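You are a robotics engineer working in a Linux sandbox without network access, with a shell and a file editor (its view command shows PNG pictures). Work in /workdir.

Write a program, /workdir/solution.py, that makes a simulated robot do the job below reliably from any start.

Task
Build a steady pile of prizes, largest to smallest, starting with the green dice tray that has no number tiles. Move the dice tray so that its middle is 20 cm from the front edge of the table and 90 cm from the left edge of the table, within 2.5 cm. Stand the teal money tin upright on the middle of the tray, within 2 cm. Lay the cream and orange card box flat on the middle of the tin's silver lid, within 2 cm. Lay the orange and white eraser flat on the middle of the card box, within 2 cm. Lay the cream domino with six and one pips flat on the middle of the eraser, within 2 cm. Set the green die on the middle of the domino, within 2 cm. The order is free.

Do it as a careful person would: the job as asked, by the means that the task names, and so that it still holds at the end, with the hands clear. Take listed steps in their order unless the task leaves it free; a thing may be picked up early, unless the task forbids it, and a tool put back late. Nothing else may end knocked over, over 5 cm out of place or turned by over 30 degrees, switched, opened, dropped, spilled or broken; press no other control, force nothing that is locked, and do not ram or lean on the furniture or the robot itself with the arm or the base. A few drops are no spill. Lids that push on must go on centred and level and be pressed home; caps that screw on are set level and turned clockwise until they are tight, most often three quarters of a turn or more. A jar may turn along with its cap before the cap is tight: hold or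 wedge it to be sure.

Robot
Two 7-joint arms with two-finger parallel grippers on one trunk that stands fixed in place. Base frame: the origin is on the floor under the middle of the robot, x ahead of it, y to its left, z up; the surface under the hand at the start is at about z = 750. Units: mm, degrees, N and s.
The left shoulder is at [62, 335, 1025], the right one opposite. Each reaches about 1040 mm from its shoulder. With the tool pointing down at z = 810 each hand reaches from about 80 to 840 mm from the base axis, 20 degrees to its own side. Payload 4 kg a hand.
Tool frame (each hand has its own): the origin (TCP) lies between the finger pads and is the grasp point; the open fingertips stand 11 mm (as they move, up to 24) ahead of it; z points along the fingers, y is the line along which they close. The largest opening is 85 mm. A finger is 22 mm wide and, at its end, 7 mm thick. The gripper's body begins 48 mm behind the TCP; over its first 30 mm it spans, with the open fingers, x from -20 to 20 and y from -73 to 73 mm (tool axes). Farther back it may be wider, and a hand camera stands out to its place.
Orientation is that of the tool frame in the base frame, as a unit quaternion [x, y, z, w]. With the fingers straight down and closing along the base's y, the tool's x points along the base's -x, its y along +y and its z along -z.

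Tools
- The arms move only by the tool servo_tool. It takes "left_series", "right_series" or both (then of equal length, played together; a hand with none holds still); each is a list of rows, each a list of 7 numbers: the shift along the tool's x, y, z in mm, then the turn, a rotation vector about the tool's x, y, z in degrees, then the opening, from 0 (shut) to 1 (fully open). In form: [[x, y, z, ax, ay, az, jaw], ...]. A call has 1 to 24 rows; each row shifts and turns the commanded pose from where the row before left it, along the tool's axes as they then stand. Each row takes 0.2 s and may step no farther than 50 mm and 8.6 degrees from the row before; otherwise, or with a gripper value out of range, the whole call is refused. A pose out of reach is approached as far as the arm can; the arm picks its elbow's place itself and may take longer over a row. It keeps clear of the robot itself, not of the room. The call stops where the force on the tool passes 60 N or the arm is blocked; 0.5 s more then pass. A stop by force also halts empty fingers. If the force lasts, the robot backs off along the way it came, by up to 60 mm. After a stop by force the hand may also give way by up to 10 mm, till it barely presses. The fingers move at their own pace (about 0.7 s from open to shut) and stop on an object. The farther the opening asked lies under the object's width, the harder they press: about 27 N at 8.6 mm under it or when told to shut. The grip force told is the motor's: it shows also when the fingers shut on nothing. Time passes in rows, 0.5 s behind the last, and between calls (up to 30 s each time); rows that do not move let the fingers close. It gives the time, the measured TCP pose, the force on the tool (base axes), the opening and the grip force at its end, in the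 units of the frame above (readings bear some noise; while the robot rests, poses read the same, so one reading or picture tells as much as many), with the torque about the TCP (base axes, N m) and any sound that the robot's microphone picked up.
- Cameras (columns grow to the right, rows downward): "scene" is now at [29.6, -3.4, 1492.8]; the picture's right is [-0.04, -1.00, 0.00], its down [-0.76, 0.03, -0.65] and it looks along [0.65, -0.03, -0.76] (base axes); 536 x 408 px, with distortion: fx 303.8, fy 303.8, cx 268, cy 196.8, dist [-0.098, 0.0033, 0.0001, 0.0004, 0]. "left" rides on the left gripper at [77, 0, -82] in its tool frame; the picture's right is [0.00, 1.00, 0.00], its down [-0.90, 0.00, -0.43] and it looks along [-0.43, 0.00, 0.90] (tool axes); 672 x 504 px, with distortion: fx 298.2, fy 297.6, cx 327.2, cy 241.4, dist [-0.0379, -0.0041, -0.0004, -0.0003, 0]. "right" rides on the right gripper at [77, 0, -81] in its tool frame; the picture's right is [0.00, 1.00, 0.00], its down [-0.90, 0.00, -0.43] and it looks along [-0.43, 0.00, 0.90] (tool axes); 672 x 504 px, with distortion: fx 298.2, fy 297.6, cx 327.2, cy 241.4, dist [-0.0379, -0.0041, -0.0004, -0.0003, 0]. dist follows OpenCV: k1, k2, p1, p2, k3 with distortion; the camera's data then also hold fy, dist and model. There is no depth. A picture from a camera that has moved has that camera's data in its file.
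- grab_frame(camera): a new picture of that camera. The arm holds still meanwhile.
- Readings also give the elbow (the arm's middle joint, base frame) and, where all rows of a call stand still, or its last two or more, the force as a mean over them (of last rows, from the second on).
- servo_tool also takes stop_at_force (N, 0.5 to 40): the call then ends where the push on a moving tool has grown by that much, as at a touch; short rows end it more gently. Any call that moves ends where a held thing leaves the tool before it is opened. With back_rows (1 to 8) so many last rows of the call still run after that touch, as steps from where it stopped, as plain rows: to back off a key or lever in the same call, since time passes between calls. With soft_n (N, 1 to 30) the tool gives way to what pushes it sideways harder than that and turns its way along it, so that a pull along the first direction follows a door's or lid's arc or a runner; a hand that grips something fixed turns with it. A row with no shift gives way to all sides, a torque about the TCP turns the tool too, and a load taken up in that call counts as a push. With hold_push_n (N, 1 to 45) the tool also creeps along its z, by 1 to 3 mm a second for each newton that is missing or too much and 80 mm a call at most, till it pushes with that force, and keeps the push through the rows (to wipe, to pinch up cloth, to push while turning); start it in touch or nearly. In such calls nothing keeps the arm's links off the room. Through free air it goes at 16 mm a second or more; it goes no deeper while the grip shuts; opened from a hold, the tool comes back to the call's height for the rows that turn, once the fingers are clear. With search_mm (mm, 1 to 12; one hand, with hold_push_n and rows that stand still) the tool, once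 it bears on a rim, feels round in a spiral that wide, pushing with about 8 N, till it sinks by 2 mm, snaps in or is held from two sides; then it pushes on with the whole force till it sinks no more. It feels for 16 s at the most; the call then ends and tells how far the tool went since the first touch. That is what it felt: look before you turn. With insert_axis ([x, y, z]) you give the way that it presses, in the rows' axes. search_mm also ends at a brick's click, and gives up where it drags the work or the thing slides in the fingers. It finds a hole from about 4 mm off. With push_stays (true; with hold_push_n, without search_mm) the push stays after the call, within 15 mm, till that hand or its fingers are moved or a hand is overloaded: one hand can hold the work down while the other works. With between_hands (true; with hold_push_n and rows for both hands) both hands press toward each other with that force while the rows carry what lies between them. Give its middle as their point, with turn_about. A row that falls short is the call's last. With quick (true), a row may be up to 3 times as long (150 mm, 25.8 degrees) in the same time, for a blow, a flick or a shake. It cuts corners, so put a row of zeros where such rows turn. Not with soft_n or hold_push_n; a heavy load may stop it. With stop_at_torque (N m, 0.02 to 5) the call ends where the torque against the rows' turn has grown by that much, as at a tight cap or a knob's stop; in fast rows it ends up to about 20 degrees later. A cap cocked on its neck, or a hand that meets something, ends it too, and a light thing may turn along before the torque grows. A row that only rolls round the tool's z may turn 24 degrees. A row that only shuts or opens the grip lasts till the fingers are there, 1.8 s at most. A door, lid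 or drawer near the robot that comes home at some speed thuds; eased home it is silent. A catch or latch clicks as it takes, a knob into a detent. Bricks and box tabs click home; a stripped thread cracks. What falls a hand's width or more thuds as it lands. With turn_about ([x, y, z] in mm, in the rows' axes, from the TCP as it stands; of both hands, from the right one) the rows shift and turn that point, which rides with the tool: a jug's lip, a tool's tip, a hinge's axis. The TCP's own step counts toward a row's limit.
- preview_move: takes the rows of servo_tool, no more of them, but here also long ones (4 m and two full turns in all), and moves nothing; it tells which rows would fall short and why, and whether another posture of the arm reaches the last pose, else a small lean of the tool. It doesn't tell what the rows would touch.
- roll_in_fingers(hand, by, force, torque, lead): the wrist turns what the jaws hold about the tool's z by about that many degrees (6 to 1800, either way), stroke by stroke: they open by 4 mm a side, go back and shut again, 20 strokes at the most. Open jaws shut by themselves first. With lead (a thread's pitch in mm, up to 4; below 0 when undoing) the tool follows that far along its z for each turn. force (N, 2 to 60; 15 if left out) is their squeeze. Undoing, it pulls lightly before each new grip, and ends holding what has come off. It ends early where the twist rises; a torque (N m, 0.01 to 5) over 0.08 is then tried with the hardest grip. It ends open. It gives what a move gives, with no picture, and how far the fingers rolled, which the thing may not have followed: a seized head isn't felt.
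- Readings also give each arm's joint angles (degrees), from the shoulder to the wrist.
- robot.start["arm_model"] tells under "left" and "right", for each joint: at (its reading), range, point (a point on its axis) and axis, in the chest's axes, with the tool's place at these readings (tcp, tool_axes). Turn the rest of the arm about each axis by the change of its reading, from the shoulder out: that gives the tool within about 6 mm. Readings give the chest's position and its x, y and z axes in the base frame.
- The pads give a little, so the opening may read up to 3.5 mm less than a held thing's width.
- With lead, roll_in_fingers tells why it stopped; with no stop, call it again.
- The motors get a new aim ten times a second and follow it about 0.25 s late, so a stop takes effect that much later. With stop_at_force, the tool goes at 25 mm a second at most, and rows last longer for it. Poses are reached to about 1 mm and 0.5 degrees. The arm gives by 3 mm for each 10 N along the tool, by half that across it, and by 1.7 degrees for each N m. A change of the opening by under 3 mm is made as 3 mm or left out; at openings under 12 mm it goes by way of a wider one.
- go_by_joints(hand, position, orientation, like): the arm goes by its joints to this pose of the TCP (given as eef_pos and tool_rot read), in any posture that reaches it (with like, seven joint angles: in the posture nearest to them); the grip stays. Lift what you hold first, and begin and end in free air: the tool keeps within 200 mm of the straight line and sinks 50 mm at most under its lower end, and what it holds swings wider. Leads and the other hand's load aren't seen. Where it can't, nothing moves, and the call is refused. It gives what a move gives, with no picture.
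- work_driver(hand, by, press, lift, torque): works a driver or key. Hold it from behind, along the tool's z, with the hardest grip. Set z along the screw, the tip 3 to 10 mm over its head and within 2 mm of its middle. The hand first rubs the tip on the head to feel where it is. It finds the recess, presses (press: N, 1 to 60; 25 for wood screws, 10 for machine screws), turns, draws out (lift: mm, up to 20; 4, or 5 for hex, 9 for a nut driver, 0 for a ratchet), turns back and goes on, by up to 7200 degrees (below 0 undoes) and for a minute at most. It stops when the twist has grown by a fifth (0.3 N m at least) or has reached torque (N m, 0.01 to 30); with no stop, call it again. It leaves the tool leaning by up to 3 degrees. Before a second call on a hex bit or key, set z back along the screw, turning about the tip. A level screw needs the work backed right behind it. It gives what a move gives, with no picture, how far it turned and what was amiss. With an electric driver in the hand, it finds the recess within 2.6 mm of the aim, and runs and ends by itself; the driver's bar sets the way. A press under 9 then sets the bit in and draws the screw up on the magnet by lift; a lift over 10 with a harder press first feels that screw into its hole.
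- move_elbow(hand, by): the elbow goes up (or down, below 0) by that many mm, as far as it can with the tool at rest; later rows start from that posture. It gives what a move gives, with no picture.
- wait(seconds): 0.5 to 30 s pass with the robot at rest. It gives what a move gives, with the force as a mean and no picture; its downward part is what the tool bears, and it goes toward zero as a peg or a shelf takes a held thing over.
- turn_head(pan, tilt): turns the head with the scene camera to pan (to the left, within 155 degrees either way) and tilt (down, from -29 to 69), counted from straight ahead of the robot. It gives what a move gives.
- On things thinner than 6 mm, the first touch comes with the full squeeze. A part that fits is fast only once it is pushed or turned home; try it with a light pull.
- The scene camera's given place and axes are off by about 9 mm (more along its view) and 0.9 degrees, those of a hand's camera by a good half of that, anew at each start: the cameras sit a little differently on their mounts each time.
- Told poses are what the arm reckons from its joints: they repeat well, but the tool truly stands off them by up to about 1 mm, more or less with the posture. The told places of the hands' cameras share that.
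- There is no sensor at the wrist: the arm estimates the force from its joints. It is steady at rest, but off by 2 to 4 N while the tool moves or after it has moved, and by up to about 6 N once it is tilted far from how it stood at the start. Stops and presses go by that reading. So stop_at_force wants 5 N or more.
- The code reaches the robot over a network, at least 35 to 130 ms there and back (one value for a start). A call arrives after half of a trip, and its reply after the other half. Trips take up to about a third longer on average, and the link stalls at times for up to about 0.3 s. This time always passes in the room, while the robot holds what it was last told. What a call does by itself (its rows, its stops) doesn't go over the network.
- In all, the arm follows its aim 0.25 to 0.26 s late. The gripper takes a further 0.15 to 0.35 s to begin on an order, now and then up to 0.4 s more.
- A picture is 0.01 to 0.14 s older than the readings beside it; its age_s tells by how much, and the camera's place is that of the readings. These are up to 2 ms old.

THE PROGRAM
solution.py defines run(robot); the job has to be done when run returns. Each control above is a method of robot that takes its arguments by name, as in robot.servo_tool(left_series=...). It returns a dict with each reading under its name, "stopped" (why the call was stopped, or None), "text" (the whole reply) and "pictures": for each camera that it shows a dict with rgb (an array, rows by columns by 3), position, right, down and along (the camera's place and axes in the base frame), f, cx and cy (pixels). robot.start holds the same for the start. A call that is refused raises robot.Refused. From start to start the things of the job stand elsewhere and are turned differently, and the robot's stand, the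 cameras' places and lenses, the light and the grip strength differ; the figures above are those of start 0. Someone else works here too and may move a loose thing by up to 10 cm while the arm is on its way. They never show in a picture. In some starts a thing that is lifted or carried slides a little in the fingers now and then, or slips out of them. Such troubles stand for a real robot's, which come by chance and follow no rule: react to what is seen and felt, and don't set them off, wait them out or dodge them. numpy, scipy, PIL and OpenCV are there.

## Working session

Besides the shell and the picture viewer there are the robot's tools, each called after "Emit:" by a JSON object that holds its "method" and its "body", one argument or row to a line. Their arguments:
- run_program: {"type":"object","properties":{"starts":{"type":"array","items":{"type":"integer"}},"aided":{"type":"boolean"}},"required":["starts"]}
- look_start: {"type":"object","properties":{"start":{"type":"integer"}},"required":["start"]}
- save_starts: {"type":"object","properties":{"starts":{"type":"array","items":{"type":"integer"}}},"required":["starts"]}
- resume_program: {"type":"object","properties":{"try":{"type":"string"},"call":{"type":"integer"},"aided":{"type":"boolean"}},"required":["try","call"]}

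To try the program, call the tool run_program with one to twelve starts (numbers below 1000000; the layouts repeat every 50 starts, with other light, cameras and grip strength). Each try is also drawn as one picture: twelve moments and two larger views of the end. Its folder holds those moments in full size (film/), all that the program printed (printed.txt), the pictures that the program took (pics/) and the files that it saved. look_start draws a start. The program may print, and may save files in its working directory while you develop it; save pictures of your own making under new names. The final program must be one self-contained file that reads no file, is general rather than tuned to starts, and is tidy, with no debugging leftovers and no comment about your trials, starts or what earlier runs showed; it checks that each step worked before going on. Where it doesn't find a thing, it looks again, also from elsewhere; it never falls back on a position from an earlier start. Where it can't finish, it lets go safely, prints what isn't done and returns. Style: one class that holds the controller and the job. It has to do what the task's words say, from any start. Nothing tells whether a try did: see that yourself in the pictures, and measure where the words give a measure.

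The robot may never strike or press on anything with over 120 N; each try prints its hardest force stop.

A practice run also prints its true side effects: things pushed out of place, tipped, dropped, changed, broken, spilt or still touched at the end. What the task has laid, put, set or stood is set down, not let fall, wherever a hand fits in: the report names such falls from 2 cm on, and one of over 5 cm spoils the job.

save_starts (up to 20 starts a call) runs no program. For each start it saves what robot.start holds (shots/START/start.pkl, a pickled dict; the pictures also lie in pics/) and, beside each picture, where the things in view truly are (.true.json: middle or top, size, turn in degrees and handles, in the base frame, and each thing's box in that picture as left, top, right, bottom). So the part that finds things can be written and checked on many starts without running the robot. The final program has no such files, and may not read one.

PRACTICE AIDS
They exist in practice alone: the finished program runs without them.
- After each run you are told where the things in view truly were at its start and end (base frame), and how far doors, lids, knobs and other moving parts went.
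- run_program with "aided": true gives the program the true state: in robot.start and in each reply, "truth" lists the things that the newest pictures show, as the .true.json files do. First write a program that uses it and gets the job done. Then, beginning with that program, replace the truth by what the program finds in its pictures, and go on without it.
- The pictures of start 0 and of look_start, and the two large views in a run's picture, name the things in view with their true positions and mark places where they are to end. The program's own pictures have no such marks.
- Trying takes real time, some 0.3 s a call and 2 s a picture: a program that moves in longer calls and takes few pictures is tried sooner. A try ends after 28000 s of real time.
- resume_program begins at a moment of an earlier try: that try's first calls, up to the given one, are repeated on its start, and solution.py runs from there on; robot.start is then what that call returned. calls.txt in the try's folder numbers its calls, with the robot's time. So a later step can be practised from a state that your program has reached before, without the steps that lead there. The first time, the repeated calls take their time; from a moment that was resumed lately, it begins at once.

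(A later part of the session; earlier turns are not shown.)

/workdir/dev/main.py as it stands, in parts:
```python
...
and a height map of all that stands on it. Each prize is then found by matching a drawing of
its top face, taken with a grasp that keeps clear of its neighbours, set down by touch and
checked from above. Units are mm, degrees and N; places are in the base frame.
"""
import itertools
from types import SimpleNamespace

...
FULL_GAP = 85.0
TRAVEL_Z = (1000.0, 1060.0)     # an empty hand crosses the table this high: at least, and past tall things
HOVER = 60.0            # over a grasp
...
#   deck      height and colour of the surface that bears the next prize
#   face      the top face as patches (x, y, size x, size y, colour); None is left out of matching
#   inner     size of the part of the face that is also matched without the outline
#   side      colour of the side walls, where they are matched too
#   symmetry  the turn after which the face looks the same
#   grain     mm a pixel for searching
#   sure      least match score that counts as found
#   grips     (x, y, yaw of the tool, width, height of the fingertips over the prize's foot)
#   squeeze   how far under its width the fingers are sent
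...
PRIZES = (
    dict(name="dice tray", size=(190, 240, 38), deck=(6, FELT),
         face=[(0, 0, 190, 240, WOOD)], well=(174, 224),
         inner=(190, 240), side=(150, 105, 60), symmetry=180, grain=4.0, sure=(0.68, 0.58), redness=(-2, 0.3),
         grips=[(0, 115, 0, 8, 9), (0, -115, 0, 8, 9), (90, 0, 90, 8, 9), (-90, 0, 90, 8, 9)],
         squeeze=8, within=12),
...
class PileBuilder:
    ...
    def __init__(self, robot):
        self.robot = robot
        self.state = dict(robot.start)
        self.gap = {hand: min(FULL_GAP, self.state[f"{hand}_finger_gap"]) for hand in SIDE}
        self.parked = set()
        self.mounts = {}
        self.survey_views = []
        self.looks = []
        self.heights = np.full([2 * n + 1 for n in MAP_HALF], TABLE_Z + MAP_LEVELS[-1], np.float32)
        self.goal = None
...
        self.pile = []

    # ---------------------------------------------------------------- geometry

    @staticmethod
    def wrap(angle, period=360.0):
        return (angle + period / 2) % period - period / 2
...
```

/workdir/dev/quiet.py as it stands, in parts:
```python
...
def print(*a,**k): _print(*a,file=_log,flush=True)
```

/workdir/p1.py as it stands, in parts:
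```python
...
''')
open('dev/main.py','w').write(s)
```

```bash
cd /workdir && python3 - <<'E'
s=open('dev/main.py').read()
def rep(a,b):
    global s
    assert s.count(a)==1,a
    s=s.replace(a,b)
rep("""its top face, taken with a grasp that keeps clear of its neighbours, set down by touch and
checked from above. Units are mm, degrees and N; places are in the base frame.
""","""its top face, taken with a grasp that keeps clear of its neighbours, set down by touch and
checked from above. A prize that was moved or has slipped is found anew. One that is boxed in
or leans on something is first slid free; if it lies too close to the pile, that is taken down
and built again. Units are mm, degrees and N; places are in the base frame.
""")
rep("""TRAVEL_Z = (1000.0, 1060.0)     # an empty hand crosses the table this high: at least, and past tall things""",
"""TRAVEL_Z = (1000.0, 1060.0)     # lowest and highest level at which an empty hand crosses the table""")
rep("""#   face      the top face as patches (x, y, size x, size y, colour); None is left out of matching
""","""#   face      the top face as patches (x, y, size x, size y, colour)
#   back      the underside likewise, where it looks different
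#   well      size of the hollow in the top face
""")
rep("""#   side      colour of the side walls, where they are matched too
""","""#   side      colour of the side walls
""")
rep("""#   sure      least match score that counts as found
""","""#   sure      least match score that counts as found: lying loose, and as part of the pile
#   redness   range of the hue in the middle of the face
""")
rep("""        self.prizes = [SimpleNamespace(**{"well": None, "back": None, **spec}, place=None, laid=False, fallen=False,
                                       upset=None, attempts=0, bumps=0, failed_grasps=[]) for spec in PRIZES]
""","""        self.prizes = [SimpleNamespace(
            **{"well": None, "back": None, **spec},
            place=None,         # where it was last seen or left
            laid=False,         # it was set down by touch
            fallen=False,       # its last carry went wrong
            upset=None,         # how it shows from above, while it leans or stands on edge
            attempts=0, bumps=0, failed_grasps=[]) for spec in PRIZES]
""")
open('dev/main.py','w').write(s)
E
awk 'length>120{print FILENAME": "FNR": "$0}' dev/main.py; grep -n "dbg\|print(" dev/main.py; python3 -m pyflakes dev/main.py 2>&1 | head; python3 - <<'E'
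import re,ast
s=open('/workdir/dev/main.py').read(); t=ast.parse(s)
names=[n.name for n in ast.walk(t) if isinstance(n,ast.FunctionDef)]+[x.id for n in t.body if isinstance(n,ast.Assign) for x in ast.walk(n.targets[0]) if isinstance(x,ast.Name)]
print([n for n in names if len(re.findall(r'\b'+n+r'\b',s))<2])
E
```

```text
1131:            print(f"Stopped: {trouble}. Not piled up: {missing}.")
1133:            print("The pile is built.")
python3.13: No module named pyflakes
['__init__']
```

```bash
cd /workdir && cp dev/main.py solution.py && cp dev/main.py dev/main_v7.py && python3 -c "import solution"
```

```text
(no output)
```

Emit:
{"method": "run_program", "body": {
  "starts": [30,31,32,33,34,35,36,37,38,39,40,41]
}}

```text
start 30: the program ran to its end; ended at 420 s after 214 calls; force stops 0; side effects: none; picture: runs/035_start30/film.png
truly, at the start (base frame, mm): dice tray middle [360.0, 257.0, 769.0], turned -90.0 degrees; table front top [365.0, 50.0, 750.0], turned -90.0 degrees; money tin middle [327.0, -218.0, 793.0], turned -90.0 degrees; dice tray top [360.0, 257.0, 756.0], turned -92.0 degrees; card box middle [659.0, -307.0, 760.0], turned -90.0 degrees; money tin lid middle [327.0, -218.0, 835.0], turned -90.0 degrees; eraser middle [623.0, -109.0, 756.0], turned -90.0 degrees; domino middle [637.0, 140.0, 754.0], turned -90.0 degrees; green die middle [824.0, -135.0, 758.0], turned 172.0 degrees; folded card leaf middle [701.0, 203.0, 764.0], turned to 0.6 degrees (shut -50.0, open 120.0); pen cap middle [700.0, 174.0, 756.0], turned 77.0 degrees; blue die middle [711.0, 77.0, 759.0], turned -83.0 degrees; card box tongue middle [608.0, -307.0, 769.0], turned to -7.1 degrees (shut 0.0, open 95.0); folded card middle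 [708.0, 201.0, 750.0], turned -104.0 degrees; blue die middle [712.0, 58.0, 759.0], turned -86.0 degrees; card box flap middle [607.0, -307.0, 758.0], turned to 38.8 degrees (shut 0.0, open 90.0)
truly, at the end (base frame, mm): dice tray middle [416.0, 55.0, 769.0], turned -90.0 degrees; table front top [365.0, 50.0, 750.0], turned -90.0 degrees; money tin middle [417.0, 55.0, 799.0], turned -89.0 degrees; dice tray top [416.0, 55.0, 756.0], turned -92.0 degrees; card box middle [417.0, 55.0, 857.0], turned -90.0 degrees; money tin lid middle [417.0, 55.0, 841.0], turned -89.0 degrees; eraser middle [418.0, 55.0, 872.0], turned -90.0 degrees; domino middle [419.0, 57.0, 882.0], turned -91.0 degrees; green die middle [419.0, 57.0, 894.0], turned 179.0 degrees; dice tower middle [430.0, -610.0, 865.0], turned -90.0 degrees; white die middle [535.0, 695.0, 758.0], turned -40.0 degrees; coin middle [485.0, -722.0, 751.0], turned -10.0 degrees; sand glass middle [550.0, -770.0, 812.0], turned -90.0 degrees; coin middle [460.0, -750.0, 751.0], turned -90.0 degrees; white die middle [500.0, 750.0, 758.0], turned -78.0 degrees; score pad middle [350.0, -762.0, 754.0], turned -93.0 degrees
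truly, parts that move: folded card leaf turns from -50 (shut) to 120 (open) degrees: 0.6 at the start, 0.6 to 0.6 on the way, 0.6 at the end; card box tongue turns from 0 (shut) to 95 (open) degrees: -7.1 at the start, -7.1 to -6.1 on the way, -6.1 at the end; card box flap turns from 0 (shut) to 90 (open) degrees: 38.8 at the start, 38.8 to 39.2 on the way, 39.2 at the end; card box left tab turns from 90 (shut) to 95 (open) degrees: 80 at the start, 80 to 80 on the way, 80 at the end; dice cage turns from 0 (shut) to 180 (open) degrees: 0 at the start, 0 to 0 on the way, 0 at the end; card box right tab turns from 90 (shut) to 95 (open) degrees: 80 at the start, 80 to 80 on the way, 80 at the end; number nine tile turns from 0 (shut) to 118 (open) degrees: -0 at the start, -0 to -0 on the way, -0 at the end; number eight tile turns from 0 (shut) to 118 (open) degrees: -0 at the start, -0 to -0 on the way, -0 at the end
The pile is built.

start 31: the program ran to its end; ended at 427 s after 218 calls; force stops 0; side effects: none; picture: runs/035_start31/film.png
truly, at the start (base frame, mm): dice tray middle [654.0, 493.0, 769.0], turned -90.0 degrees; table front top [565.0, 0.0, 750.0], turned -90.0 degrees; money tin middle [649.0, -421.0, 793.0], turned -90.0 degrees; dice tray top [654.0, 493.0, 756.0], turned -92.0 degrees; card box middle [875.0, -524.0, 760.0], turned -90.0 degrees; money tin lid middle [649.0, -421.0, 835.0], turned -90.0 degrees; eraser middle [878.0, -29.0, 756.0], turned -90.0 degrees; domino middle [827.0, 107.0, 754.0], turned -90.0 degrees; green die middle [810.0, -332.0, 758.0], turned -101.0 degrees; folded card leaf middle [901.0, 153.0, 764.0], turned to 0.6 degrees (shut -50.0, open 120.0); pen cap middle [900.0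, 124.0, 756.0], turned 77.0 degrees
truly, at the end (base frame, mm): dice tray middle [618.0, 0.0, 769.0], turned -90.0 degrees; table front top [565.0, 0.0, 750.0], turned -90.0 degrees; money tin middle [618.0, 3.0, 799.0], turned -90.0 degrees; dice tray top [618.0, 0.0, 756.0], turned -92.0 degrees; card box middle [618.0, 2.0, 857.0], turned -90.0 degrees; money tin lid middle [618.0, 3.0, 841.0], turned -90.0 degrees; eraser middle [619.0, 2.0, 872.0], turned -90.0 degrees; domino middle [622.0, 1.0, 882.0], turned -91.0 degrees; green die middle [622.0, 3.0, 894.0], turned -90.0 degrees; dice tower middle [630.0, -660.0, 865.0], turned -90.0 degrees
truly, parts that move: folded card leaf turns from -50 (shut) to 120 (open) degrees: 0.6 at the start, 0.6 to 0.6 on the way, 0.6 at the end; paper drawer slides from 0 (shut) to 300 (open) mm: 0 at the start, 0 to 0 on the way, 0 at the end; dice cage turns from 0 (shut) to 180 (open) degrees: 0 at the start, 0 to 0 on the way, 0 at the end; card box tongue turns from 0 (shut) to 95 (open) degrees: -7.1 at the start, -7.1 to -5.9 on the way, -5.9 at the end; dice drawer slides from 0 (shut) to 300 (open) mm: 0 at the start, 0 to 0 on the way, 0 at the end; number nine tile turns from 0 (shut) to 118 (open) degrees: -0 at the start, -0 to -0 on the way, -0 at the end; number eight tile turns from 0 (shut) to 118 (open) degrees: -0 at the start, -0 to -0 on the way, -0 at the end; card box left tab turns from 90 (shut) to 95 (open) degrees: 80 at the start, 80 to 80 on the way, 80 at the end
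The pile is built.

start 32: the program ran to its end; ended at 454 s after 242 calls; force stops 0; side effects: none; picture: runs/035_start32/film.png
truly, at the start (base frame, mm): dice tray middle [551.0, 118.0, 769.0], turned -90.0 degrees; table front top [515.0, 0.0, 750.0], turned -90.0 degrees; money tin middle [505.0, -434.0, 793.0], turned -90.0 degrees; dice tray top [551.0, 118.0, 756.0], turned -92.0 degrees; card box middle [792.0, -145.0, 760.0], turned -90.0 degrees; money tin lid middle [505.0, -434.0, 835.0], turned -90.0 degrees; eraser middle [861.0, -101.0, 756.0], turned -90.0 degrees; domino middle [914.0, 306.0, 754.0], turned -90.0 degrees; green die middle [653.0, -212.0, 758.0], turned 141.0 degrees; dice tower middle [580.0, -660.0, 865.0], turned -90.0 degrees; card box tongue middle [742.0, -145.0, 769.0], turned to -7.1 degrees (shut 0.0, open 95.0); paper drawer middle [578.0, -550.0, 643.0], slid to 0.0 (shut 0.0, open 300.0)
truly, at the end (base frame, mm): dice tray middle [565.0, -1.0, 769.0], turned -90.0 degrees; table front top [515.0, 0.0, 750.0], turned -90.0 degrees; money tin middle [565.0, 1.0, 799.0], turned -91.0 degrees; dice tray top [565.0, -1.0, 756.0], turned -92.0 degrees; card box middle [565.0, 2.0, 857.0], turned -90.0 degrees; money tin lid middle [565.0, 1.0, 841.0], turned -91.0 degrees; eraser middle [566.0, 0.0, 872.0], turned -90.0 degrees; domino middle [568.0, 0.0, 882.0], turned -91.0 degrees; green die middle [568.0, 0.0, 894.0], turned 178.0 degrees; dice tower middle [580.0, -660.0, 865.0], turned -90.0 degrees
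truly, parts that move: card box tongue turns from 0 (shut) to 95 (open) degrees: -7.1 at the start, -7.1 to -6.2 on the way, -6.2 at the end; paper drawer slides from 0 (shut) to 300 (open) mm: 0 at the start, 0 to 0 on the way, 0 at the end; dice cage turns from 0 (shut) to 180 (open) degrees: 0 at the start, 0 to 0 on the way, 0 at the end; card box flap turns from 0 (shut) to 90 (open) degrees: 38.8 at the start, 38.8 to 39.3 on the way, 39.3 at the end; folded card leaf turns from -50 (shut) to 120 (open) degrees: 0.6 at the start, 0.6 to 0.6 on the way, 0.6 at the end; number nine tile turns from 0 (shut) to 118 (open) degrees: -0 at the start, -0 to -0 on the way, -0 at the end; number eight tile turns from 0 (shut) to 118 (open) degrees: -0 at the start, -0 to -0 on the way, -0 at the end; dice drawer slides from 0 (shut) to 300 (open) mm: 0 at the start, 0 to 0 on the way, 0 at the end
The pile is built.

start 33: the program ran to its end; ended at 412 s after 212 calls; force stops 0; side effects: none; picture: runs/035_start33/film.png
truly, at the start (base frame, mm): dice tray middle [589.0, 120.0, 769.0], turned -90.0 degrees; table front top [515.0, -50.0, 750.0], turned -90.0 degrees; money tin middle [548.0, -272.0, 793.0], turned -90.0 degrees; dice tray top [589.0, 120.0, 756.0], turned -92.0 degrees; card box middle [917.0, -350.0, 760.0], turned -90.0 degrees; money tin lid middle [548.0, -272.0, 835.0], turned -90.0 degrees; eraser middle [866.0, -113.0, 756.0], turned -90.0 degrees; domino middle [785.0, 174.0, 754.0], turned -90.0 degrees; green die middle [923.0, -271.0, 758.0], turned 87.0 degrees
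truly, at the end (base frame, mm): dice tray middle [568.0, -48.0, 769.0], turned -90.0 degrees; table front top [515.0, -50.0, 750.0], turned -90.0 degrees; money tin middle [568.0, -46.0, 799.0], turned -90.0 degrees; dice tray top [568.0, -48.0, 756.0], turned -92.0 degrees; card box middle [569.0, -46.0, 857.0], turned -90.0 degrees; money tin lid middle [568.0, -46.0, 841.0], turned -90.0 degrees; eraser middle [569.0, -47.0, 872.0], turned -90.0 degrees; domino middle [569.0, -47.0, 882.0], turned -89.0 degrees; green die middle [569.0, -46.0, 894.0], turned 91.0 degrees; dice tower middle [580.0, -710.0, 865.0], turned -90.0 degrees
truly, parts that move: card box tongue turns from 0 (shut) to 95 (open) degrees: -7.1 at the start, -7.1 to -6.2 on the way, -6.2 at the end; card box flap turns from 0 (shut) to 90 (open) degrees: 38.8 at the start, 38.8 to 39.3 on the way, 39.3 at the end; dice cage turns from 0 (shut) to 180 (open) degrees: 0 at the start, 0 to 0 on the way, 0 at the end; folded card leaf turns from -50 (shut) to 120 (open) degrees: 0.6 at the start, 0.6 to 0.6 on the way, 0.6 at the end; number nine tile turns from 0 (shut) to 118 (open) degrees: -0 at the start, -0 to -0 on the way, -0 at the end; number eight tile turns from 0 (shut) to 118 (open) degrees: -0 at the start, -0 to -0 on the way, -0 at the end; dice drawer slides from 0 (shut) to 300 (open) mm: 0 at the start, 0 to 0 on the way, 0 at the end; paper drawer slides from 0 (shut) to 300 (open) mm: 0 at the start, 0 to 0 on the way, 0 at the end
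The pile is built.

start 34: the program ran to its end; ended at 436 s after 236 calls; force stops 0; side effects: none; picture: runs/035_start34/film.png
truly, at the start (base frame, mm): dice tray middle [554.0, 184.0, 769.0], turned -90.0 degrees; table front top [565.0, -50.0, 750.0], turned -90.0 degrees; money tin middle [522.0, -275.0, 793.0], turned -90.0 degrees; dice tray top [554.0, 184.0, 756.0], turned -92.0 degrees; card box middle [862.0, -303.0, 760.0], turned -90.0 degrees; money tin lid middle [522.0, -275.0, 835.0], turned -90.0 degrees; eraser middle [846.0, -184.0, 756.0], turned -90.0 degrees; domino middle [720.0, 294.0, 754.0], turned -90.0 degrees; green die middle [990.0, -282.0, 758.0], turned 114.0 degrees; card box tongue middle [811.0, -303.0, 769.0], turned to -7.1 degrees (shut 0.0, open 95.0); card box flap middle [810.0, -303.0, 758.0], turned to 38.8 degrees (shut 0.0, open 90.0)
truly, at the end (base frame, mm): dice tray middle [617.0, -48.0, 769.0], turned -90.0 degrees; table front top [565.0, -50.0, 750.0], turned -90.0 degrees; money tin middle [617.0, -45.0, 799.0], turned -90.0 degrees; dice tray top [617.0, -48.0, 756.0], turned -92.0 degrees; card box middle [618.0, -46.0, 857.0], turned -90.0 degrees; money tin lid middle [617.0, -45.0, 841.0], turned -90.0 degrees; eraser middle [616.0, -47.0, 872.0], turned -90.0 degrees; domino middle [618.0, -47.0, 882.0], turned -90.0 degrees; green die middle [619.0, -47.0, 894.0], turned 90.0 degrees
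truly, parts that move: card box tongue turns from 0 (shut) to 95 (open) degrees: -7.1 at the start, -7.1 to -6.2 on the way, -6.2 at the end; card box flap turns from 0 (shut) to 90 (open) degrees: 38.8 at the start, 38.8 to 39.3 on the way, 39.3 at the end; paper drawer slides from 0 (shut) to 300 (open) mm: 0 at the start, 0 to 0 on the way, 0 at the end; folded card leaf turns from -50 (shut) to 120 (open) degrees: 0.6 at the start, 0.6 to 0.6 on the way, 0.6 at the end; dice drawer slides from 0 (shut) to 300 (open) mm: 0 at the start, 0 to 0 on the way, 0 at the end; card box left tab turns from 90 (shut) to 95 (open) degrees: 80 at the start, 80 to 80 on the way, 80 at the end
The pile is built.

start 35: the program ran to its end; ended at 565 s after 311 calls; force stops 0; side effects: none; picture: runs/035_start35/film.png
truly, at the start (base frame, mm): dice tray middle [627.0, 224.0, 769.0], turned -90.0 degrees; table front top [515.0, 0.0, 750.0], turned -90.0 degrees; money tin middle [537.0, -331.0, 793.0], turned -90.0 degrees; dice tray top [627.0, 224.0, 756.0], turned -92.0 degrees; card box middle [705.0, -330.0, 760.0], turned -90.0 degrees; money tin lid middle [537.0, -331.0, 835.0], turned -90.0 degrees; eraser middle [838.0, -107.0, 756.0], turned -90.0 degrees; domino middle [881.0, 314.0, 754.0], turned -90.0 degrees; green die middle [906.0, -218.0, 758.0], turned -40.0 degrees; card box tongue middle [654.0, -330.0, 769.0], turned to -7.1 degrees (shut 0.0, open 95.0); card box flap middle [653.0, -330.0, 758.0], turned to 38.8 degrees (shut 0.0, open 90.0); card box left tab middle [659.0, -302.0, 760.0], turned to 80.0 degrees (shut 90.0, open 95.0); dice tower middle [580.0, -660.0, 865.0], turned -90.0 degrees; folded card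 leaf middle [851.0, 153.0, 764.0], turned to 0.6 degrees (shut -50.0, open 120.0)
truly, at the end (base frame, mm): dice tray middle [566.0, 0.0, 769.0], turned -90.0 degrees; table front top [515.0, 0.0, 750.0], turned -90.0 degrees; money tin middle [565.0, 3.0, 799.0], turned -90.0 degrees; dice tray top [566.0, 0.0, 756.0], turned -92.0 degrees; card box middle [565.0, 2.0, 857.0], turned -90.0 degrees; money tin lid middle [565.0, 3.0, 841.0], turned -90.0 degrees; eraser middle [566.0, 2.0, 872.0], turned -90.0 degrees; domino middle [565.0, 2.0, 882.0], turned -92.0 degrees; green die middle [567.0, 1.0, 894.0], turned -92.0 degrees; dice tower middle [580.0, -660.0, 865.0], turned -90.0 degrees
truly, parts that move: card box tongue turns from 0 (shut) to 95 (open) degrees: -7.1 at the start, -7.1 to -6.3 on the way, -6.3 at the end; card box flap turns from 0 (shut) to 90 (open) degrees: 38.8 at the start, 38.8 to 39.1 on the way, 39.1 at the end; card box left tab turns from 90 (shut) to 95 (open) degrees: 80 at the start, 80 to 80 on the way, 80 at the end; folded card leaf turns from -50 (shut) to 120 (open) degrees: 0.6 at the start, 0.6 to 0.6 on the way, 0.6 at the end; dice cage turns from 0 (shut) to 180 (open) degrees: 0 at the start, 0 to 0 on the way, 0 at the end; number nine tile turns from 0 (shut) to 118 (open) degrees: -0 at the start, -0 to -0 on the way, -0 at the end; number eight tile turns from 0 (shut) to 118 (open) degrees: -0 at the start, -0 to -0 on the way, -0 at the end; dice drawer slides from 0 (shut) to 300 (open) mm: 0 at the start, 0 to 0 on the way, 0 at the end
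The pile is built.

start 36: the program ran to its end; ended at 392 s after 209 calls; force stops 0; side effects: none; picture: runs/035_start36/film.png
truly, at the start (base frame, mm): dice tray middle [605.0, 128.0, 769.0], turned -90.0 degrees; table front top [515.0, 50.0, 750.0], turned -90.0 degrees; money tin middle [487.0, -250.0, 793.0], turned -90.0 degrees; dice tray top [605.0, 128.0, 756.0], turned -92.0 degrees; card box middle [756.0, -252.0, 760.0], turned -90.0 degrees; money tin lid middle [487.0, -250.0, 835.0], turned -90.0 degrees; eraser middle [812.0, -175.0, 756.0], turned -90.0 degrees; domino middle [896.0, 161.0, 754.0], turned -90.0 degrees; green die middle [730.0, -323.0, 758.0], turned 102.0 degrees; folded card leaf middle [851.0, 203.0, 764.0], turned to 0.6 degrees (shut -50.0, open 120.0); card box tongue middle [705.0, -252.0, 769.0], turned to -7.1 degrees (shut 0.0, open 95.0); pen cap middle [850.0, 174.0, 756.0], turned 77.0 degrees; dice tower middle [580.0, -610.0, 865.0], turned -90.0 degrees; folded card middle [858.0, 201.0, 750.0], turned -104.0 degrees; black sketch pen middle [859.0, 231.0, 755.0], turned 77.0 degrees; card box left tab middle [710.0, -224.0, 760.0], turned to 80.0 degrees (shut 90.0, open 95.0)
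truly, at the end (base frame, mm): dice tray middle [568.0, 50.0, 769.0], turned -90.0 degrees; table front top [515.0, 50.0, 750.0], turned -90.0 degrees; money tin middle [568.0, 51.0, 799.0], turned -90.0 degrees; dice tray top [568.0, 50.0, 756.0], turned -92.0 degrees; card box middle [567.0, 50.0, 857.0], turned -90.0 degrees; money tin lid middle [568.0, 51.0, 841.0], turned -90.0 degrees; eraser middle [569.0, 50.0, 872.0], turned -90.0 degrees; domino middle [571.0, 51.0, 882.0], turned -89.0 degrees; green die middle [572.0, 50.0, 894.0], turned 92.0 degrees; dice tower middle [580.0, -610.0, 865.0], turned -90.0 degrees
truly, parts that move: folded card leaf turns from -50 (shut) to 120 (open) degrees: 0.6 at the start, 0.6 to 0.6 on the way, 0.6 at the end; card box tongue turns from 0 (shut) to 95 (open) degrees: -7.1 at the start, -7.1 to -6.2 on the way, -6.2 at the end; card box left tab turns from 90 (shut) to 95 (open) degrees: 80 at the start, 80 to 80 on the way, 80 at the end; dice cage turns from 0 (shut) to 180 (open) degrees: 0 at the start, 0 to 0 on the way, 0 at the end; card box flap turns from 0 (shut) to 90 (open) degrees: 38.8 at the start, 38.8 to 39.1 on the way, 39.1 at the end; number nine tile turns from 0 (shut) to 118 (open) degrees: -0 at the start, -0 to -0 on the way, -0 at the end; dice drawer slides from 0 (shut) to 300 (open) mm: 0 at the start, 0 to 0 on the way, 0 at the end; paper drawer slides from 0 (shut) to 300 (open) mm: 0 at the start, 0 to 0 on the way, 0 at the end
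The pile is built.

start 37: the program ran to its end; ended at 401 s after 213 calls; force stops 0; side effects: none; picture: runs/035_start37/film.png
truly, at the start (base frame, mm): dice tray middle [534.0, 455.0, 769.0], turned -90.0 degrees; table front top [465.0, 0.0, 750.0], turned -90.0 degrees; money tin middle [447.0, -240.0, 793.0], turned -90.0 degrees; dice tray top [534.0, 455.0, 756.0], turned -92.0 degrees; card box middle [818.0, -395.0, 760.0], turned -90.0 degrees; money tin lid middle [447.0, -240.0, 835.0], turned -90.0 degrees; eraser middle [633.0, 178.0, 756.0], turned -90.0 degrees; domino middle [890.0, 164.0, 754.0], turned -90.0 degrees; green die middle [685.0, -382.0, 758.0], turned -8.0 degrees; card box tongue middle [767.0, -395.0, 769.0], turned to -7.1 degrees (shut 0.0, open 95.0); card box left tab middle [772.0, -367.0, 760.0], turned to 80.0 degrees (shut 90.0, open 95.0); card box flap middle [766.0, -395.0, 758.0], turned to 38.8 degrees (shut 0.0, open 90.0); dice tower middle [530.0, -660.0, 865.0], turned -90.0 degrees
truly, at the end (base frame, mm): dice tray middle [519.0, 1.0, 769.0], turned -90.0 degrees; table front top [465.0, 0.0, 750.0], turned -90.0 degrees; money tin middle [520.0, 0.0, 799.0], turned -90.0 degrees; dice tray top [519.0, 1.0, 756.0], turned -92.0 degrees; card box middle [519.0, 0.0, 857.0], turned -90.0 degrees; money tin lid middle [520.0, 0.0, 841.0], turned -90.0 degrees; eraser middle [519.0, 0.0, 872.0], turned -90.0 degrees; domino middle [520.0, -1.0, 882.0], turned -89.0 degrees; green die middle [522.0, -2.0, 894.0], turned 3.0 degrees; dice tower middle [530.0, -660.0, 865.0], turned -90.0 degrees; white die middle [635.0, 645.0, 758.0], turned -40.0 degrees
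truly, parts that move: card box tongue turns from 0 (shut) to 95 (open) degrees: -7.1 at the start, -7.1 to -6.2 on the way, -6.2 at the end; card box left tab turns from 90 (shut) to 95 (open) degrees: 80 at the start, 80 to 80 on the way, 80 at the end; card box flap turns from 0 (shut) to 90 (open) degrees: 38.8 at the start, 38.8 to 39.2 on the way, 39.2 at the end; dice cage turns from 0 (shut) to 180 (open) degrees: 0 at the start, 0 to 0 on the way, 0 at the end; number eight tile turns from 0 (shut) to 118 (open) degrees: -0 at the start, -0 to -0 on the way, -0 at the end; number seven tile turns from 0 (shut) to 118 (open) degrees: -0 at the start, -0 to -0 on the way, -0 at the end; number six tile turns from 0 (shut) to 118 (open) degrees: -0 at the start, -0 to -0 on the way, -0 at the end; number nine tile turns from 0 (shut) to 118 (open) degrees: -0 at the start, -0 to -0 on the way, -0 at the end
The pile is built.

start 38: the program ran to its end; ended at 439 s after 232 calls; force stops 0; side effects: none; picture: runs/035_start38/film.png
truly, at the start (base frame, mm): dice tray middle [307.0, 165.0, 769.0], turned -90.0 degrees; table front top [365.0, 50.0, 750.0], turned -90.0 degrees; money tin middle [458.0, -259.0, 793.0], turned -90.0 degrees; dice tray top [307.0, 165.0, 756.0], turned -92.0 degrees; card box middle [726.0, -293.0, 760.0], turned -90.0 degrees; money tin lid middle [458.0, -259.0, 835.0], turned -90.0 degrees; eraser middle [556.0, -154.0, 756.0], turned -90.0 degrees; domino middle [642.0, 275.0, 754.0], turned -90.0 degrees; green die middle [804.0, -17.0, 758.0], turned 116.0 degrees; card box tongue middle [675.0, -293.0, 769.0], turned to -7.1 degrees (shut 0.0, open 95.0); card box left tab middle [680.0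, -265.0, 760.0], turned to 80.0 degrees (shut 90.0, open 95.0); card box flap middle [674.0, -293.0, 758.0], turned to 38.8 degrees (shut 0.0, open 90.0); folded card leaf middle [701.0, 203.0, 764.0], turned to 0.6 degrees (shut -50.0, open 120.0); pen cap middle [700.0, 174.0, 756.0], turned 77.0 degrees; folded card middle [708.0, 201.0, 750.0], turned -104.0 degrees; black sketch pen middle [709.0, 231.0, 755.0], turned 77.0 degrees
truly, at the end (base frame, mm): dice tray middle [419.0, 52.0, 769.0], turned -90.0 degrees; table front top [365.0, 50.0, 750.0], turned -90.0 degrees; money tin middle [422.0, 50.0, 799.0], turned -90.0 degrees; dice tray top [419.0, 52.0, 756.0], turned -92.0 degrees; card box middle [420.0, 49.0, 857.0], turned -90.0 degrees; money tin lid middle [422.0, 50.0, 841.0], turned -90.0 degrees; eraser middle [423.0, 48.0, 872.0], turned -90.0 degrees; domino middle [423.0, 47.0, 882.0], turned -91.0 degrees; green die middle [421.0, 46.0, 894.0], turned 89.0 degrees; dice tower middle [430.0, -610.0, 865.0], turned -90.0 degrees; white die middle [535.0, 695.0, 758.0], turned -40.0 degrees; coin middle [485.0, -722.0, 751.0], turned -10.0 degrees; sand glass middle [550.0, -770.0, 812.0], turned -90.0 degrees; coin middle [460.0, -750.0, 751.0], turned -90.0 degrees; white die middle [500.0, 750.0, 758.0], turned -78.0 degrees; score pad middle [350.0, -762.0, 754.0], turned -93.0 degrees
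truly, parts that move: card box tongue turns from 0 (shut) to 95 (open) degrees: -7.1 at the start, -7.1 to -6.1 on the way, -6.1 at the end; card box left tab turns from 90 (shut) to 95 (open) degrees: 80 at the start, 80 to 80 on the way, 80 at the end; card box flap turns from 0 (shut) to 90 (open) degrees: 38.8 at the start, 38.8 to 39.3 on the way, 39.3 at the end; folded card leaf turns from -50 (shut) to 120 (open) degrees: 0.6 at the start, 0.6 to 0.6 on the way, 0.6 at the end; dice cage turns from 0 (shut) to 180 (open) degrees: 0 at the start, 0 to 0 on the way, 0 at the end; number nine tile turns from 0 (shut) to 118 (open) degrees: -0 at the start, -0 to -0 on the way, -0 at the end; number eight tile turns from 0 (shut) to 118 (open) degrees: -0 at the start, -0 to -0 on the way, -0 at the end; number seven tile turns from 0 (shut) to 118 (open) degrees: -0 at the start, -0 to -0 on the way, -0 at the end
The pile is built.

start 39: the program ran to its end; ended at 407 s after 211 calls; force stops 0; side effects: none; picture: runs/035_start39/film.png
truly, at the start (base frame, mm): dice tray middle [484.0, 505.0, 769.0], turned -90.0 degrees; table front top [515.0, 0.0, 750.0], turned -90.0 degrees; money tin middle [549.0, -338.0, 793.0], turned -90.0 degrees; dice tray top [484.0, 505.0, 756.0], turned -92.0 degrees; card box middle [787.0, -374.0, 760.0], turned -90.0 degrees; money tin lid middle [549.0, -338.0, 835.0], turned -90.0 degrees; eraser middle [728.0, 222.0, 756.0], turned -90.0 degrees; domino middle [757.0, 395.0, 754.0], turned -90.0 degrees; green die middle [783.0, -87.0, 758.0], turned -4.0 degrees; folded card leaf middle [851.0, 153.0, 764.0], turned to 0.6 degrees (shut -50.0, open 120.0)
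truly, at the end (base frame, mm): dice tray middle [565.0, 4.0, 769.0], turned -90.0 degrees; table front top [515.0, 0.0, 750.0], turned -90.0 degrees; money tin middle [565.0, 6.0, 799.0], turned -90.0 degrees; dice tray top [565.0, 4.0, 756.0], turned -92.0 degrees; card box middle [564.0, 8.0, 857.0], turned -90.0 degrees; money tin lid middle [565.0, 6.0, 841.0], turned -90.0 degrees; eraser middle [564.0, 9.0, 872.0], turned -92.0 degrees; domino middle [564.0, 9.0, 882.0], turned -92.0 degrees; green die middle [563.0, 9.0, 894.0], turned -2.0 degrees; dice tower middle [580.0, -660.0, 865.0], turned -90.0 degrees
truly, parts that move: folded card leaf turns from -50 (shut) to 120 (open) degrees: 0.6 at the start, 0.6 to 0.6 on the way, 0.6 at the end; card box tongue turns from 0 (shut) to 95 (open) degrees: -7.1 at the start, -7.1 to -6.2 on the way, -6.2 at the end; card box left tab turns from 90 (shut) to 95 (open) degrees: 80 at the start, 80 to 80 on the way, 80 at the end; dice cage turns from 0 (shut) to 180 (open) degrees: 0 at the start, 0 to 0 on the way, 0 at the end; card box flap turns from 0 (shut) to 90 (open) degrees: 38.8 at the start, 38.8 to 39.1 on the way, 39.1 at the end; number nine tile turns from 0 (shut) to 118 (open) degrees: -0 at the start, -0 to -0 on the way, -0 at the end; number eight tile turns from 0 (shut) to 118 (open) degrees: -0 at the start, -0 to -0 on the way, -0 at the end; dice drawer slides from 0 (shut) to 300 (open) mm: 0 at the start, 0 to 0 on the way, 0 at the end
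The pile is built.

start 40: the program ran to its end; ended at 452 s after 239 calls; force stops 0; side effects: none; picture: runs/035_start40/film.png
truly, at the start (base frame, mm): dice tray middle [538.0, 210.0, 769.0], turned -90.0 degrees; table front top [515.0, -50.0, 750.0], turned -90.0 degrees; money tin middle [400.0, -333.0, 793.0], turned -90.0 degrees; dice tray top [538.0, 210.0, 756.0], turned -92.0 degrees; card box middle [886.0, -510.0, 760.0], turned -90.0 degrees; money tin lid middle [400.0, -333.0, 835.0], turned -90.0 degrees; eraser middle [783.0, 104.0, 756.0], turned -90.0 degrees; domino middle [966.0, 141.0, 754.0], turned -90.0 degrees; green die middle [833.0, -432.0, 758.0], turned -105.0 degrees; folded card leaf middle [851.0, 103.0, 764.0], turned to 0.6 degrees (shut -50.0, open 120.0); pen cap middle [850.0, 74.0, 756.0], turned 77.0 degrees; black sketch pen middle [859.0, 131.0, 755.0], turned 77.0 degrees; blue die middle [861.0, -23.0, 759.0], turned -83.0 degrees
truly, at the end (base frame, mm): dice tray middle [567.0, -49.0, 769.0], turned -90.0 degrees; table front top [515.0, -50.0, 750.0], turned -90.0 degrees; money tin middle [568.0, -48.0, 799.0], turned -90.0 degrees; dice tray top [567.0, -49.0, 756.0], turned -92.0 degrees; card box middle [568.0, -48.0, 857.0], turned -90.0 degrees; money tin lid middle [568.0, -48.0, 841.0], turned -90.0 degrees; eraser middle [568.0, -47.0, 872.0], turned -90.0 degrees; domino middle [567.0, -46.0, 882.0], turned -89.0 degrees; green die middle [566.0, -45.0, 894.0], turned -88.0 degrees; dice tower middle [580.0, -710.0, 865.0], turned -90.0 degrees
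truly, parts that move: folded card leaf turns from -50 (shut) to 120 (open) degrees: 0.6 at the start, 0.6 to 0.6 on the way, 0.6 at the end; card box tongue turns from 0 (shut) to 95 (open) degrees: -7.1 at the start, -7.1 to -6.1 on the way, -6.1 at the end; card box left tab turns from 90 (shut) to 95 (open) degrees: 80 at the start, 80 to 80 on the way, 80 at the end; card box flap turns from 0 (shut) to 90 (open) degrees: 38.8 at the start, 38.8 to 39.2 on the way, 39.2 at the end; dice cage turns from 0 (shut) to 180 (open) degrees: 0 at the start, 0 to 0 on the way, 0 at the end; number nine tile turns from 0 (shut) to 118 (open) degrees: -0 at the start, -0 to -0 on the way, -0 at the end; number eight tile turns from 0 (shut) to 118 (open) degrees: -0 at the start, -0 to -0 on the way, -0 at the end; number seven tile turns from 0 (shut) to 118 (open) degrees: -0 at the start, -0 to -0 on the way, -0 at the end
The pile is built.

start 41: the program ran to its end; ended at 511 s after 258 calls; force stops 0; side effects: none; picture: runs/035_start41/film.png
truly, at the start (base frame, mm): dice tray middle [503.0, 541.0, 769.0], turned -90.0 degrees; table front top [515.0, 0.0, 750.0], turned -90.0 degrees; money tin middle [528.0, -347.0, 793.0], turned -90.0 degrees; dice tray top [503.0, 541.0, 756.0], turned -92.0 degrees; card box middle [870.0, -329.0, 760.0], turned -90.0 degrees; money tin lid middle [528.0, -347.0, 835.0], turned -90.0 degrees; eraser middle [954.0, 102.0, 756.0], turned -90.0 degrees; domino middle [944.0, 225.0, 754.0], turned -90.0 degrees; green die middle [966.0, -193.0, 758.0], turned 73.0 degrees
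truly, at the end (base frame, mm): dice tray middle [567.0, 2.0, 769.0], turned -90.0 degrees; table front top [515.0, 0.0, 750.0], turned -90.0 degrees; money tin middle [568.0, 5.0, 799.0], turned -90.0 degrees; dice tray top [567.0, 2.0, 756.0], turned -92.0 degrees; card box middle [569.0, 5.0, 857.0], turned -90.0 degrees; money tin lid middle [568.0, 5.0, 841.0], turned -90.0 degrees; eraser middle [569.0, 6.0, 872.0], turned -90.0 degrees; domino middle [571.0, 7.0, 882.0], turned -89.0 degrees; green die middle [572.0, 7.0, 894.0], turned 90.0 degrees; dice tower middle [580.0, -660.0, 865.0], turned -90.0 degrees
truly, parts that move: card box tongue turns from 0 (shut) to 95 (open) degrees: -7.1 at the start, -7.1 to -6.1 on the way, -6.1 at the end; card box flap turns from 0 (shut) to 90 (open) degrees: 38.8 at the start, 38.8 to 39.2 on the way, 39.2 at the end; card box left tab turns from 90 (shut) to 95 (open) degrees: 80 at the start, 80 to 80 on the way, 80 at the end; dice cage turns from 0 (shut) to 180 (open) degrees: 0 at the start, 0 to 0 on the way, 0 at the end; paper drawer slides from 0 (shut) to 300 (open) mm: 0 at the start, 0 to 0 on the way, 0 at the end; number nine tile turns from 0 (shut) to 118 (open) degrees: -0 at the start, -0 to -0 on the way, -0 at the end; number eight tile turns from 0 (shut) to 118 (open) degrees: -0 at the start, -0 to -0 on the way, -0 at the end; dice drawer slides from 0 (shut) to 300 (open) mm: 0 at the start, 0 to 0 on the way, 0 at the end
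The pile is built.
```

```bash
cd /workdir; cmp solution.py dev/main.py && echo same; wc -l solution.py; ls runs | tail -20; for s in 30 31 32 33 34 35 36 37 38 39 40 41; do echo "== $s"; cat runs/035_start$s/printed.txt | tail -20; grep -ci "left the tool\|thud\|slip" runs/035_start$s/calls.txt; done
```

```text
same
1137 solution.py
034_start1055
034_start1062
034_start1159
034_start209
034_start21
034_start219
034_start25
034_start26
035_start30
035_start31
035_start32
035_start33
035_start34
035_start35
035_start36
035_start37
035_start38
035_start39
035_start40
035_start41
== 30
The pile is built.
0
== 31
The pile is built.
0
== 32
The pile is built.
0
== 33
The pile is built.
0
== 34
The pile is built.
0
== 35
The pile is built.
0
== 36
The pile is built.
0
== 37
The pile is built.
0
== 38
The pile is built.
0
== 39
The pile is built.
0
== 40
The pile is built.
0
== 41
The pile is built.
0
```

View /workdir/runs/035_start35/film.png

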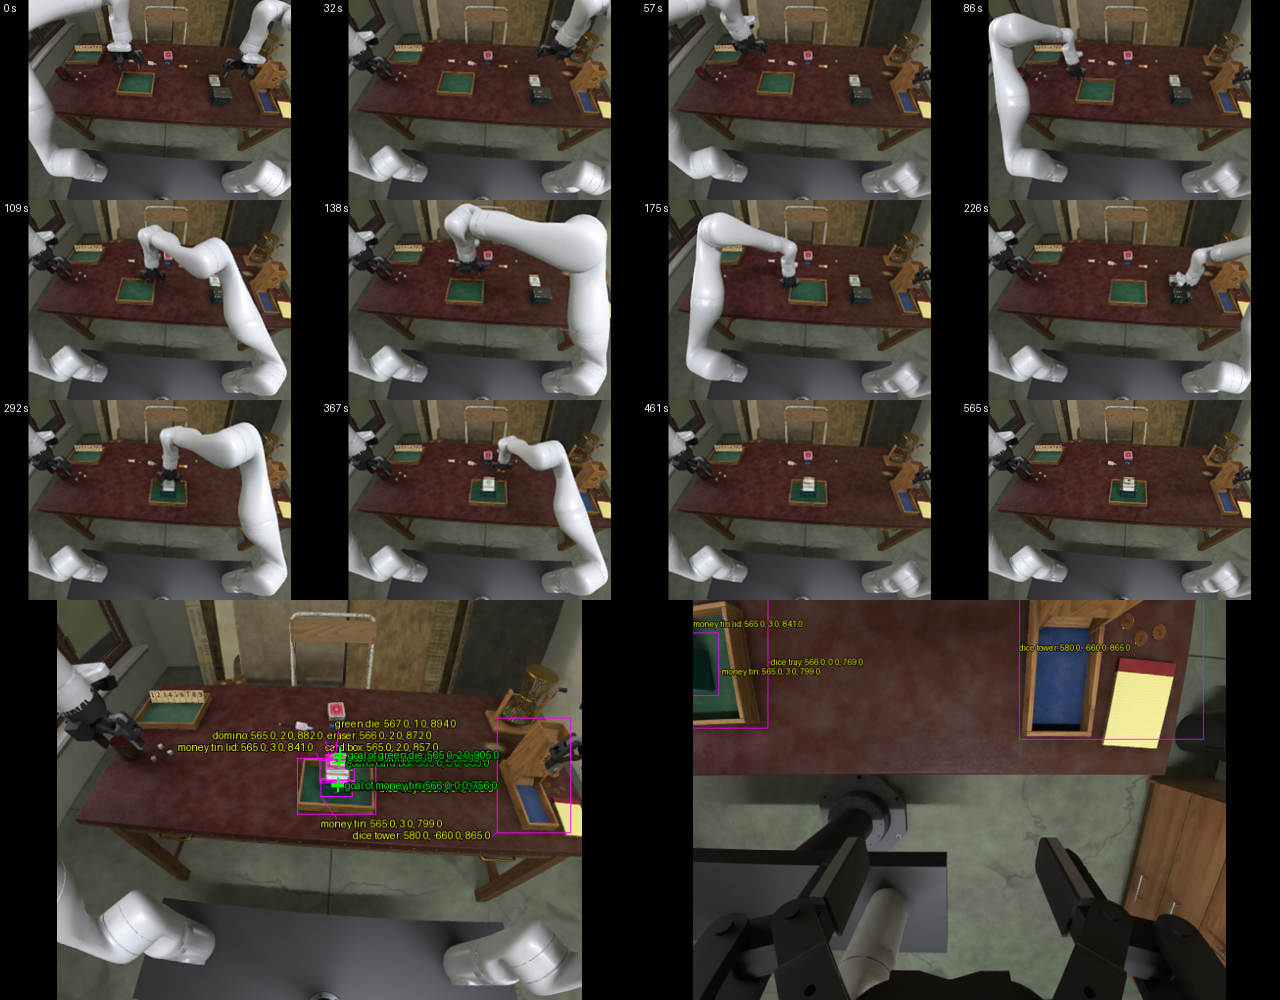

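```bash
cd /workdir; ls runs/035_start35; head -c 1500 runs/035_start35/calls.txt; echo; sed -n 100,200p runs/035_start35/calls.txt | cut -c1-200
```

```text
calls.txt
film
film.png
pics
printed.txt
solution.py
1 1.3 s servo_tool
2 8.2 s go_by_joints
3 9.2 s servo_tool
4 17.1 s go_by_joints
5 18.2 s wait
6 18.3 s grab_frame
7 20.7 s go_by_joints
8 21.8 s wait
9 21.9 s grab_frame
10 24.8 s go_by_joints
11 25.9 s wait
12 26.0 s grab_frame
13 28.5 s go_by_joints
14 29.6 s wait
15 29.7 s grab_frame
16 31.6 s go_by_joints
17 32.7 s wait
18 32.8 s grab_frame
19 34.5 s go_by_joints
20 35.6 s wait
21 35.8 s grab_frame
22 40.5 s go_by_joints
23 42.2 s go_by_joints
24 43.3 s wait
25 43.4 s grab_frame
26 45.8 s go_by_joints
27 46.9 s wait
28 47.0 s grab_frame
29 50.0 s go_by_joints
30 51.1 s wait
31 51.2 s grab_frame
32 53.9 s go_by_joints
33 55.0 s wait
34 55.0 s grab_frame
35 57.0 s go_by_joints
36 58.1 s wait
37 58.2 s grab_frame
38 59.9 s go_by_joints
39 61.0 s wait
40 61.1 s grab_frame
41 70.0 s go_by_joints
42 70.8 s servo_tool
43 71.9 s wait
44 72.0 s grab_frame
45 75.1 s go_by_joints
46 76.7 s servo_tool
47 76.8 s preview_move
48 77.9 s wait
49 78.0 s grab_frame
50 80.5 s servo_tool
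51 82.9 s servo_tool
52 84.0 s wait
53 84.1 s grab_frame
54 85.8 s servo_tool
55 87.8 s servo_tool
56 89.6 s servo_tool
57 91.0 s servo_tool
58 93.7 s go_by_joints
59 94.9 s servo_tool
60 96.0 s wait
61 96.1 s grab_frame
62 98.1 s servo_tool
63 102.0 s go_by_joints
64 107.0 s go_by_joints
65 109.1 s servo_tool
66 109.2 s preview_move
67 110.3 s wait
68 110.4 s grab_frame
69 112.9 s servo_tool
70 115.3 s servo_tool
71 116.4 s wait
72 116.5 s grab_frame
73 121.3 s servo_tool
74 122.4 s wait
75 122.5 s grab_fr
100 165.8 s grab_frame
101 168.2 s servo_tool
102 170.3 s servo_tool
103 172.7 s servo_tool
104 174.7 s servo_tool
105 178.3 s servo_tool
106 179.5 s servo_tool
107 181.4 s servo_tool
108 182.6 s servo_tool
109 184.6 s servo_tool
110 186.4 s servo_tool
111 188.2 s servo_tool
112 190.2 s go_by_joints
113 191.0 s servo_tool
114 192.1 s wait
115 192.2 s grab_frame
116 196.8 s servo_tool
117 201.7 s go_by_joints
118 204.2 s go_by_joints
119 205.1 s servo_tool
120 206.2 s wait
121 206.2 s grab_frame
122 212.1 s go_by_joints
123 213.7 s servo_tool
124 213.8 s preview_move
125 214.9 s wait
126 215.0 s grab_frame
127 216.2 s servo_tool
128 218.5 s servo_tool
129 219.6 s wait
130 219.7 s grab_frame
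131 225.5 s servo_tool
132 226.6 s wait
133 226.7 s grab_frame
134 228.4 s servo_tool
135 229.6 s servo_tool
136 234.4 s servo_tool
137 238.3 s servo_tool
138 239.7 s servo_tool
139 241.7 s servo_tool
140 243.3 s servo_tool
141 249.0 s go_by_joints
142 250.1 s wait
143 250.2 s grab_frame
144 260.0 s go_by_joints
145 260.8 s servo_tool
146 261.9 s wait
147 262.0 s grab_frame
148 263.7 s servo_tool
149 266.4 s go_by_joints
150 268.4 s servo_tool
151 268.5 s preview_move
152 269.6 s wait
153 269.7 s grab_frame
154 271.0 s servo_tool
155 273.4 s servo_tool
156 274.5 s wait
157 274.6 s grab_frame
158 278.1 s servo_tool
159 279.2 s wait
160 279.3 s grab_frame
161 281.4 s servo_tool
162 282.7 s servo_tool
163 287.9 s servo_tool
164 291.9 s servo_tool
165 293.1 s servo_tool
166 295.1 s servo_tool
167 296.3 s servo_tool
168 298.2 s go_by_joints
169 299.4 s wait
170 299.5 s grab_frame
171 311.3 s go_by_joints
172 312.3 s servo_tool
173 313.4 s wait
174 313.5 s grab_frame
175 317.4 s servo_tool
176 318.8 s go_by_joints
177 320.8 s servo_tool
178 320.9 s preview_move
179 322.0 s wait
180 322.1 s grab_frame
181 323.3 s servo_tool
182 325.5 s servo_tool
183 326.6 s wait
184 326.7 s grab_frame
185 329.6 s servo_tool
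186 330.6 s wait
187 330.8 s grab_frame
188 332.6 s servo_tool
189 333.8 s servo_tool
190 336.0 s servo_tool
191 337.2 s servo_tool
192 339.2 s servo_tool
193 340.8 s servo_tool
194 342.6 s go_by_joints
195 343.6 s servo_tool
196 344.7 s wait
197 344.8 s grab_frame
198 348.1 s servo_tool
199 349.9 s go_by_joints
200 351.1 s wait
```

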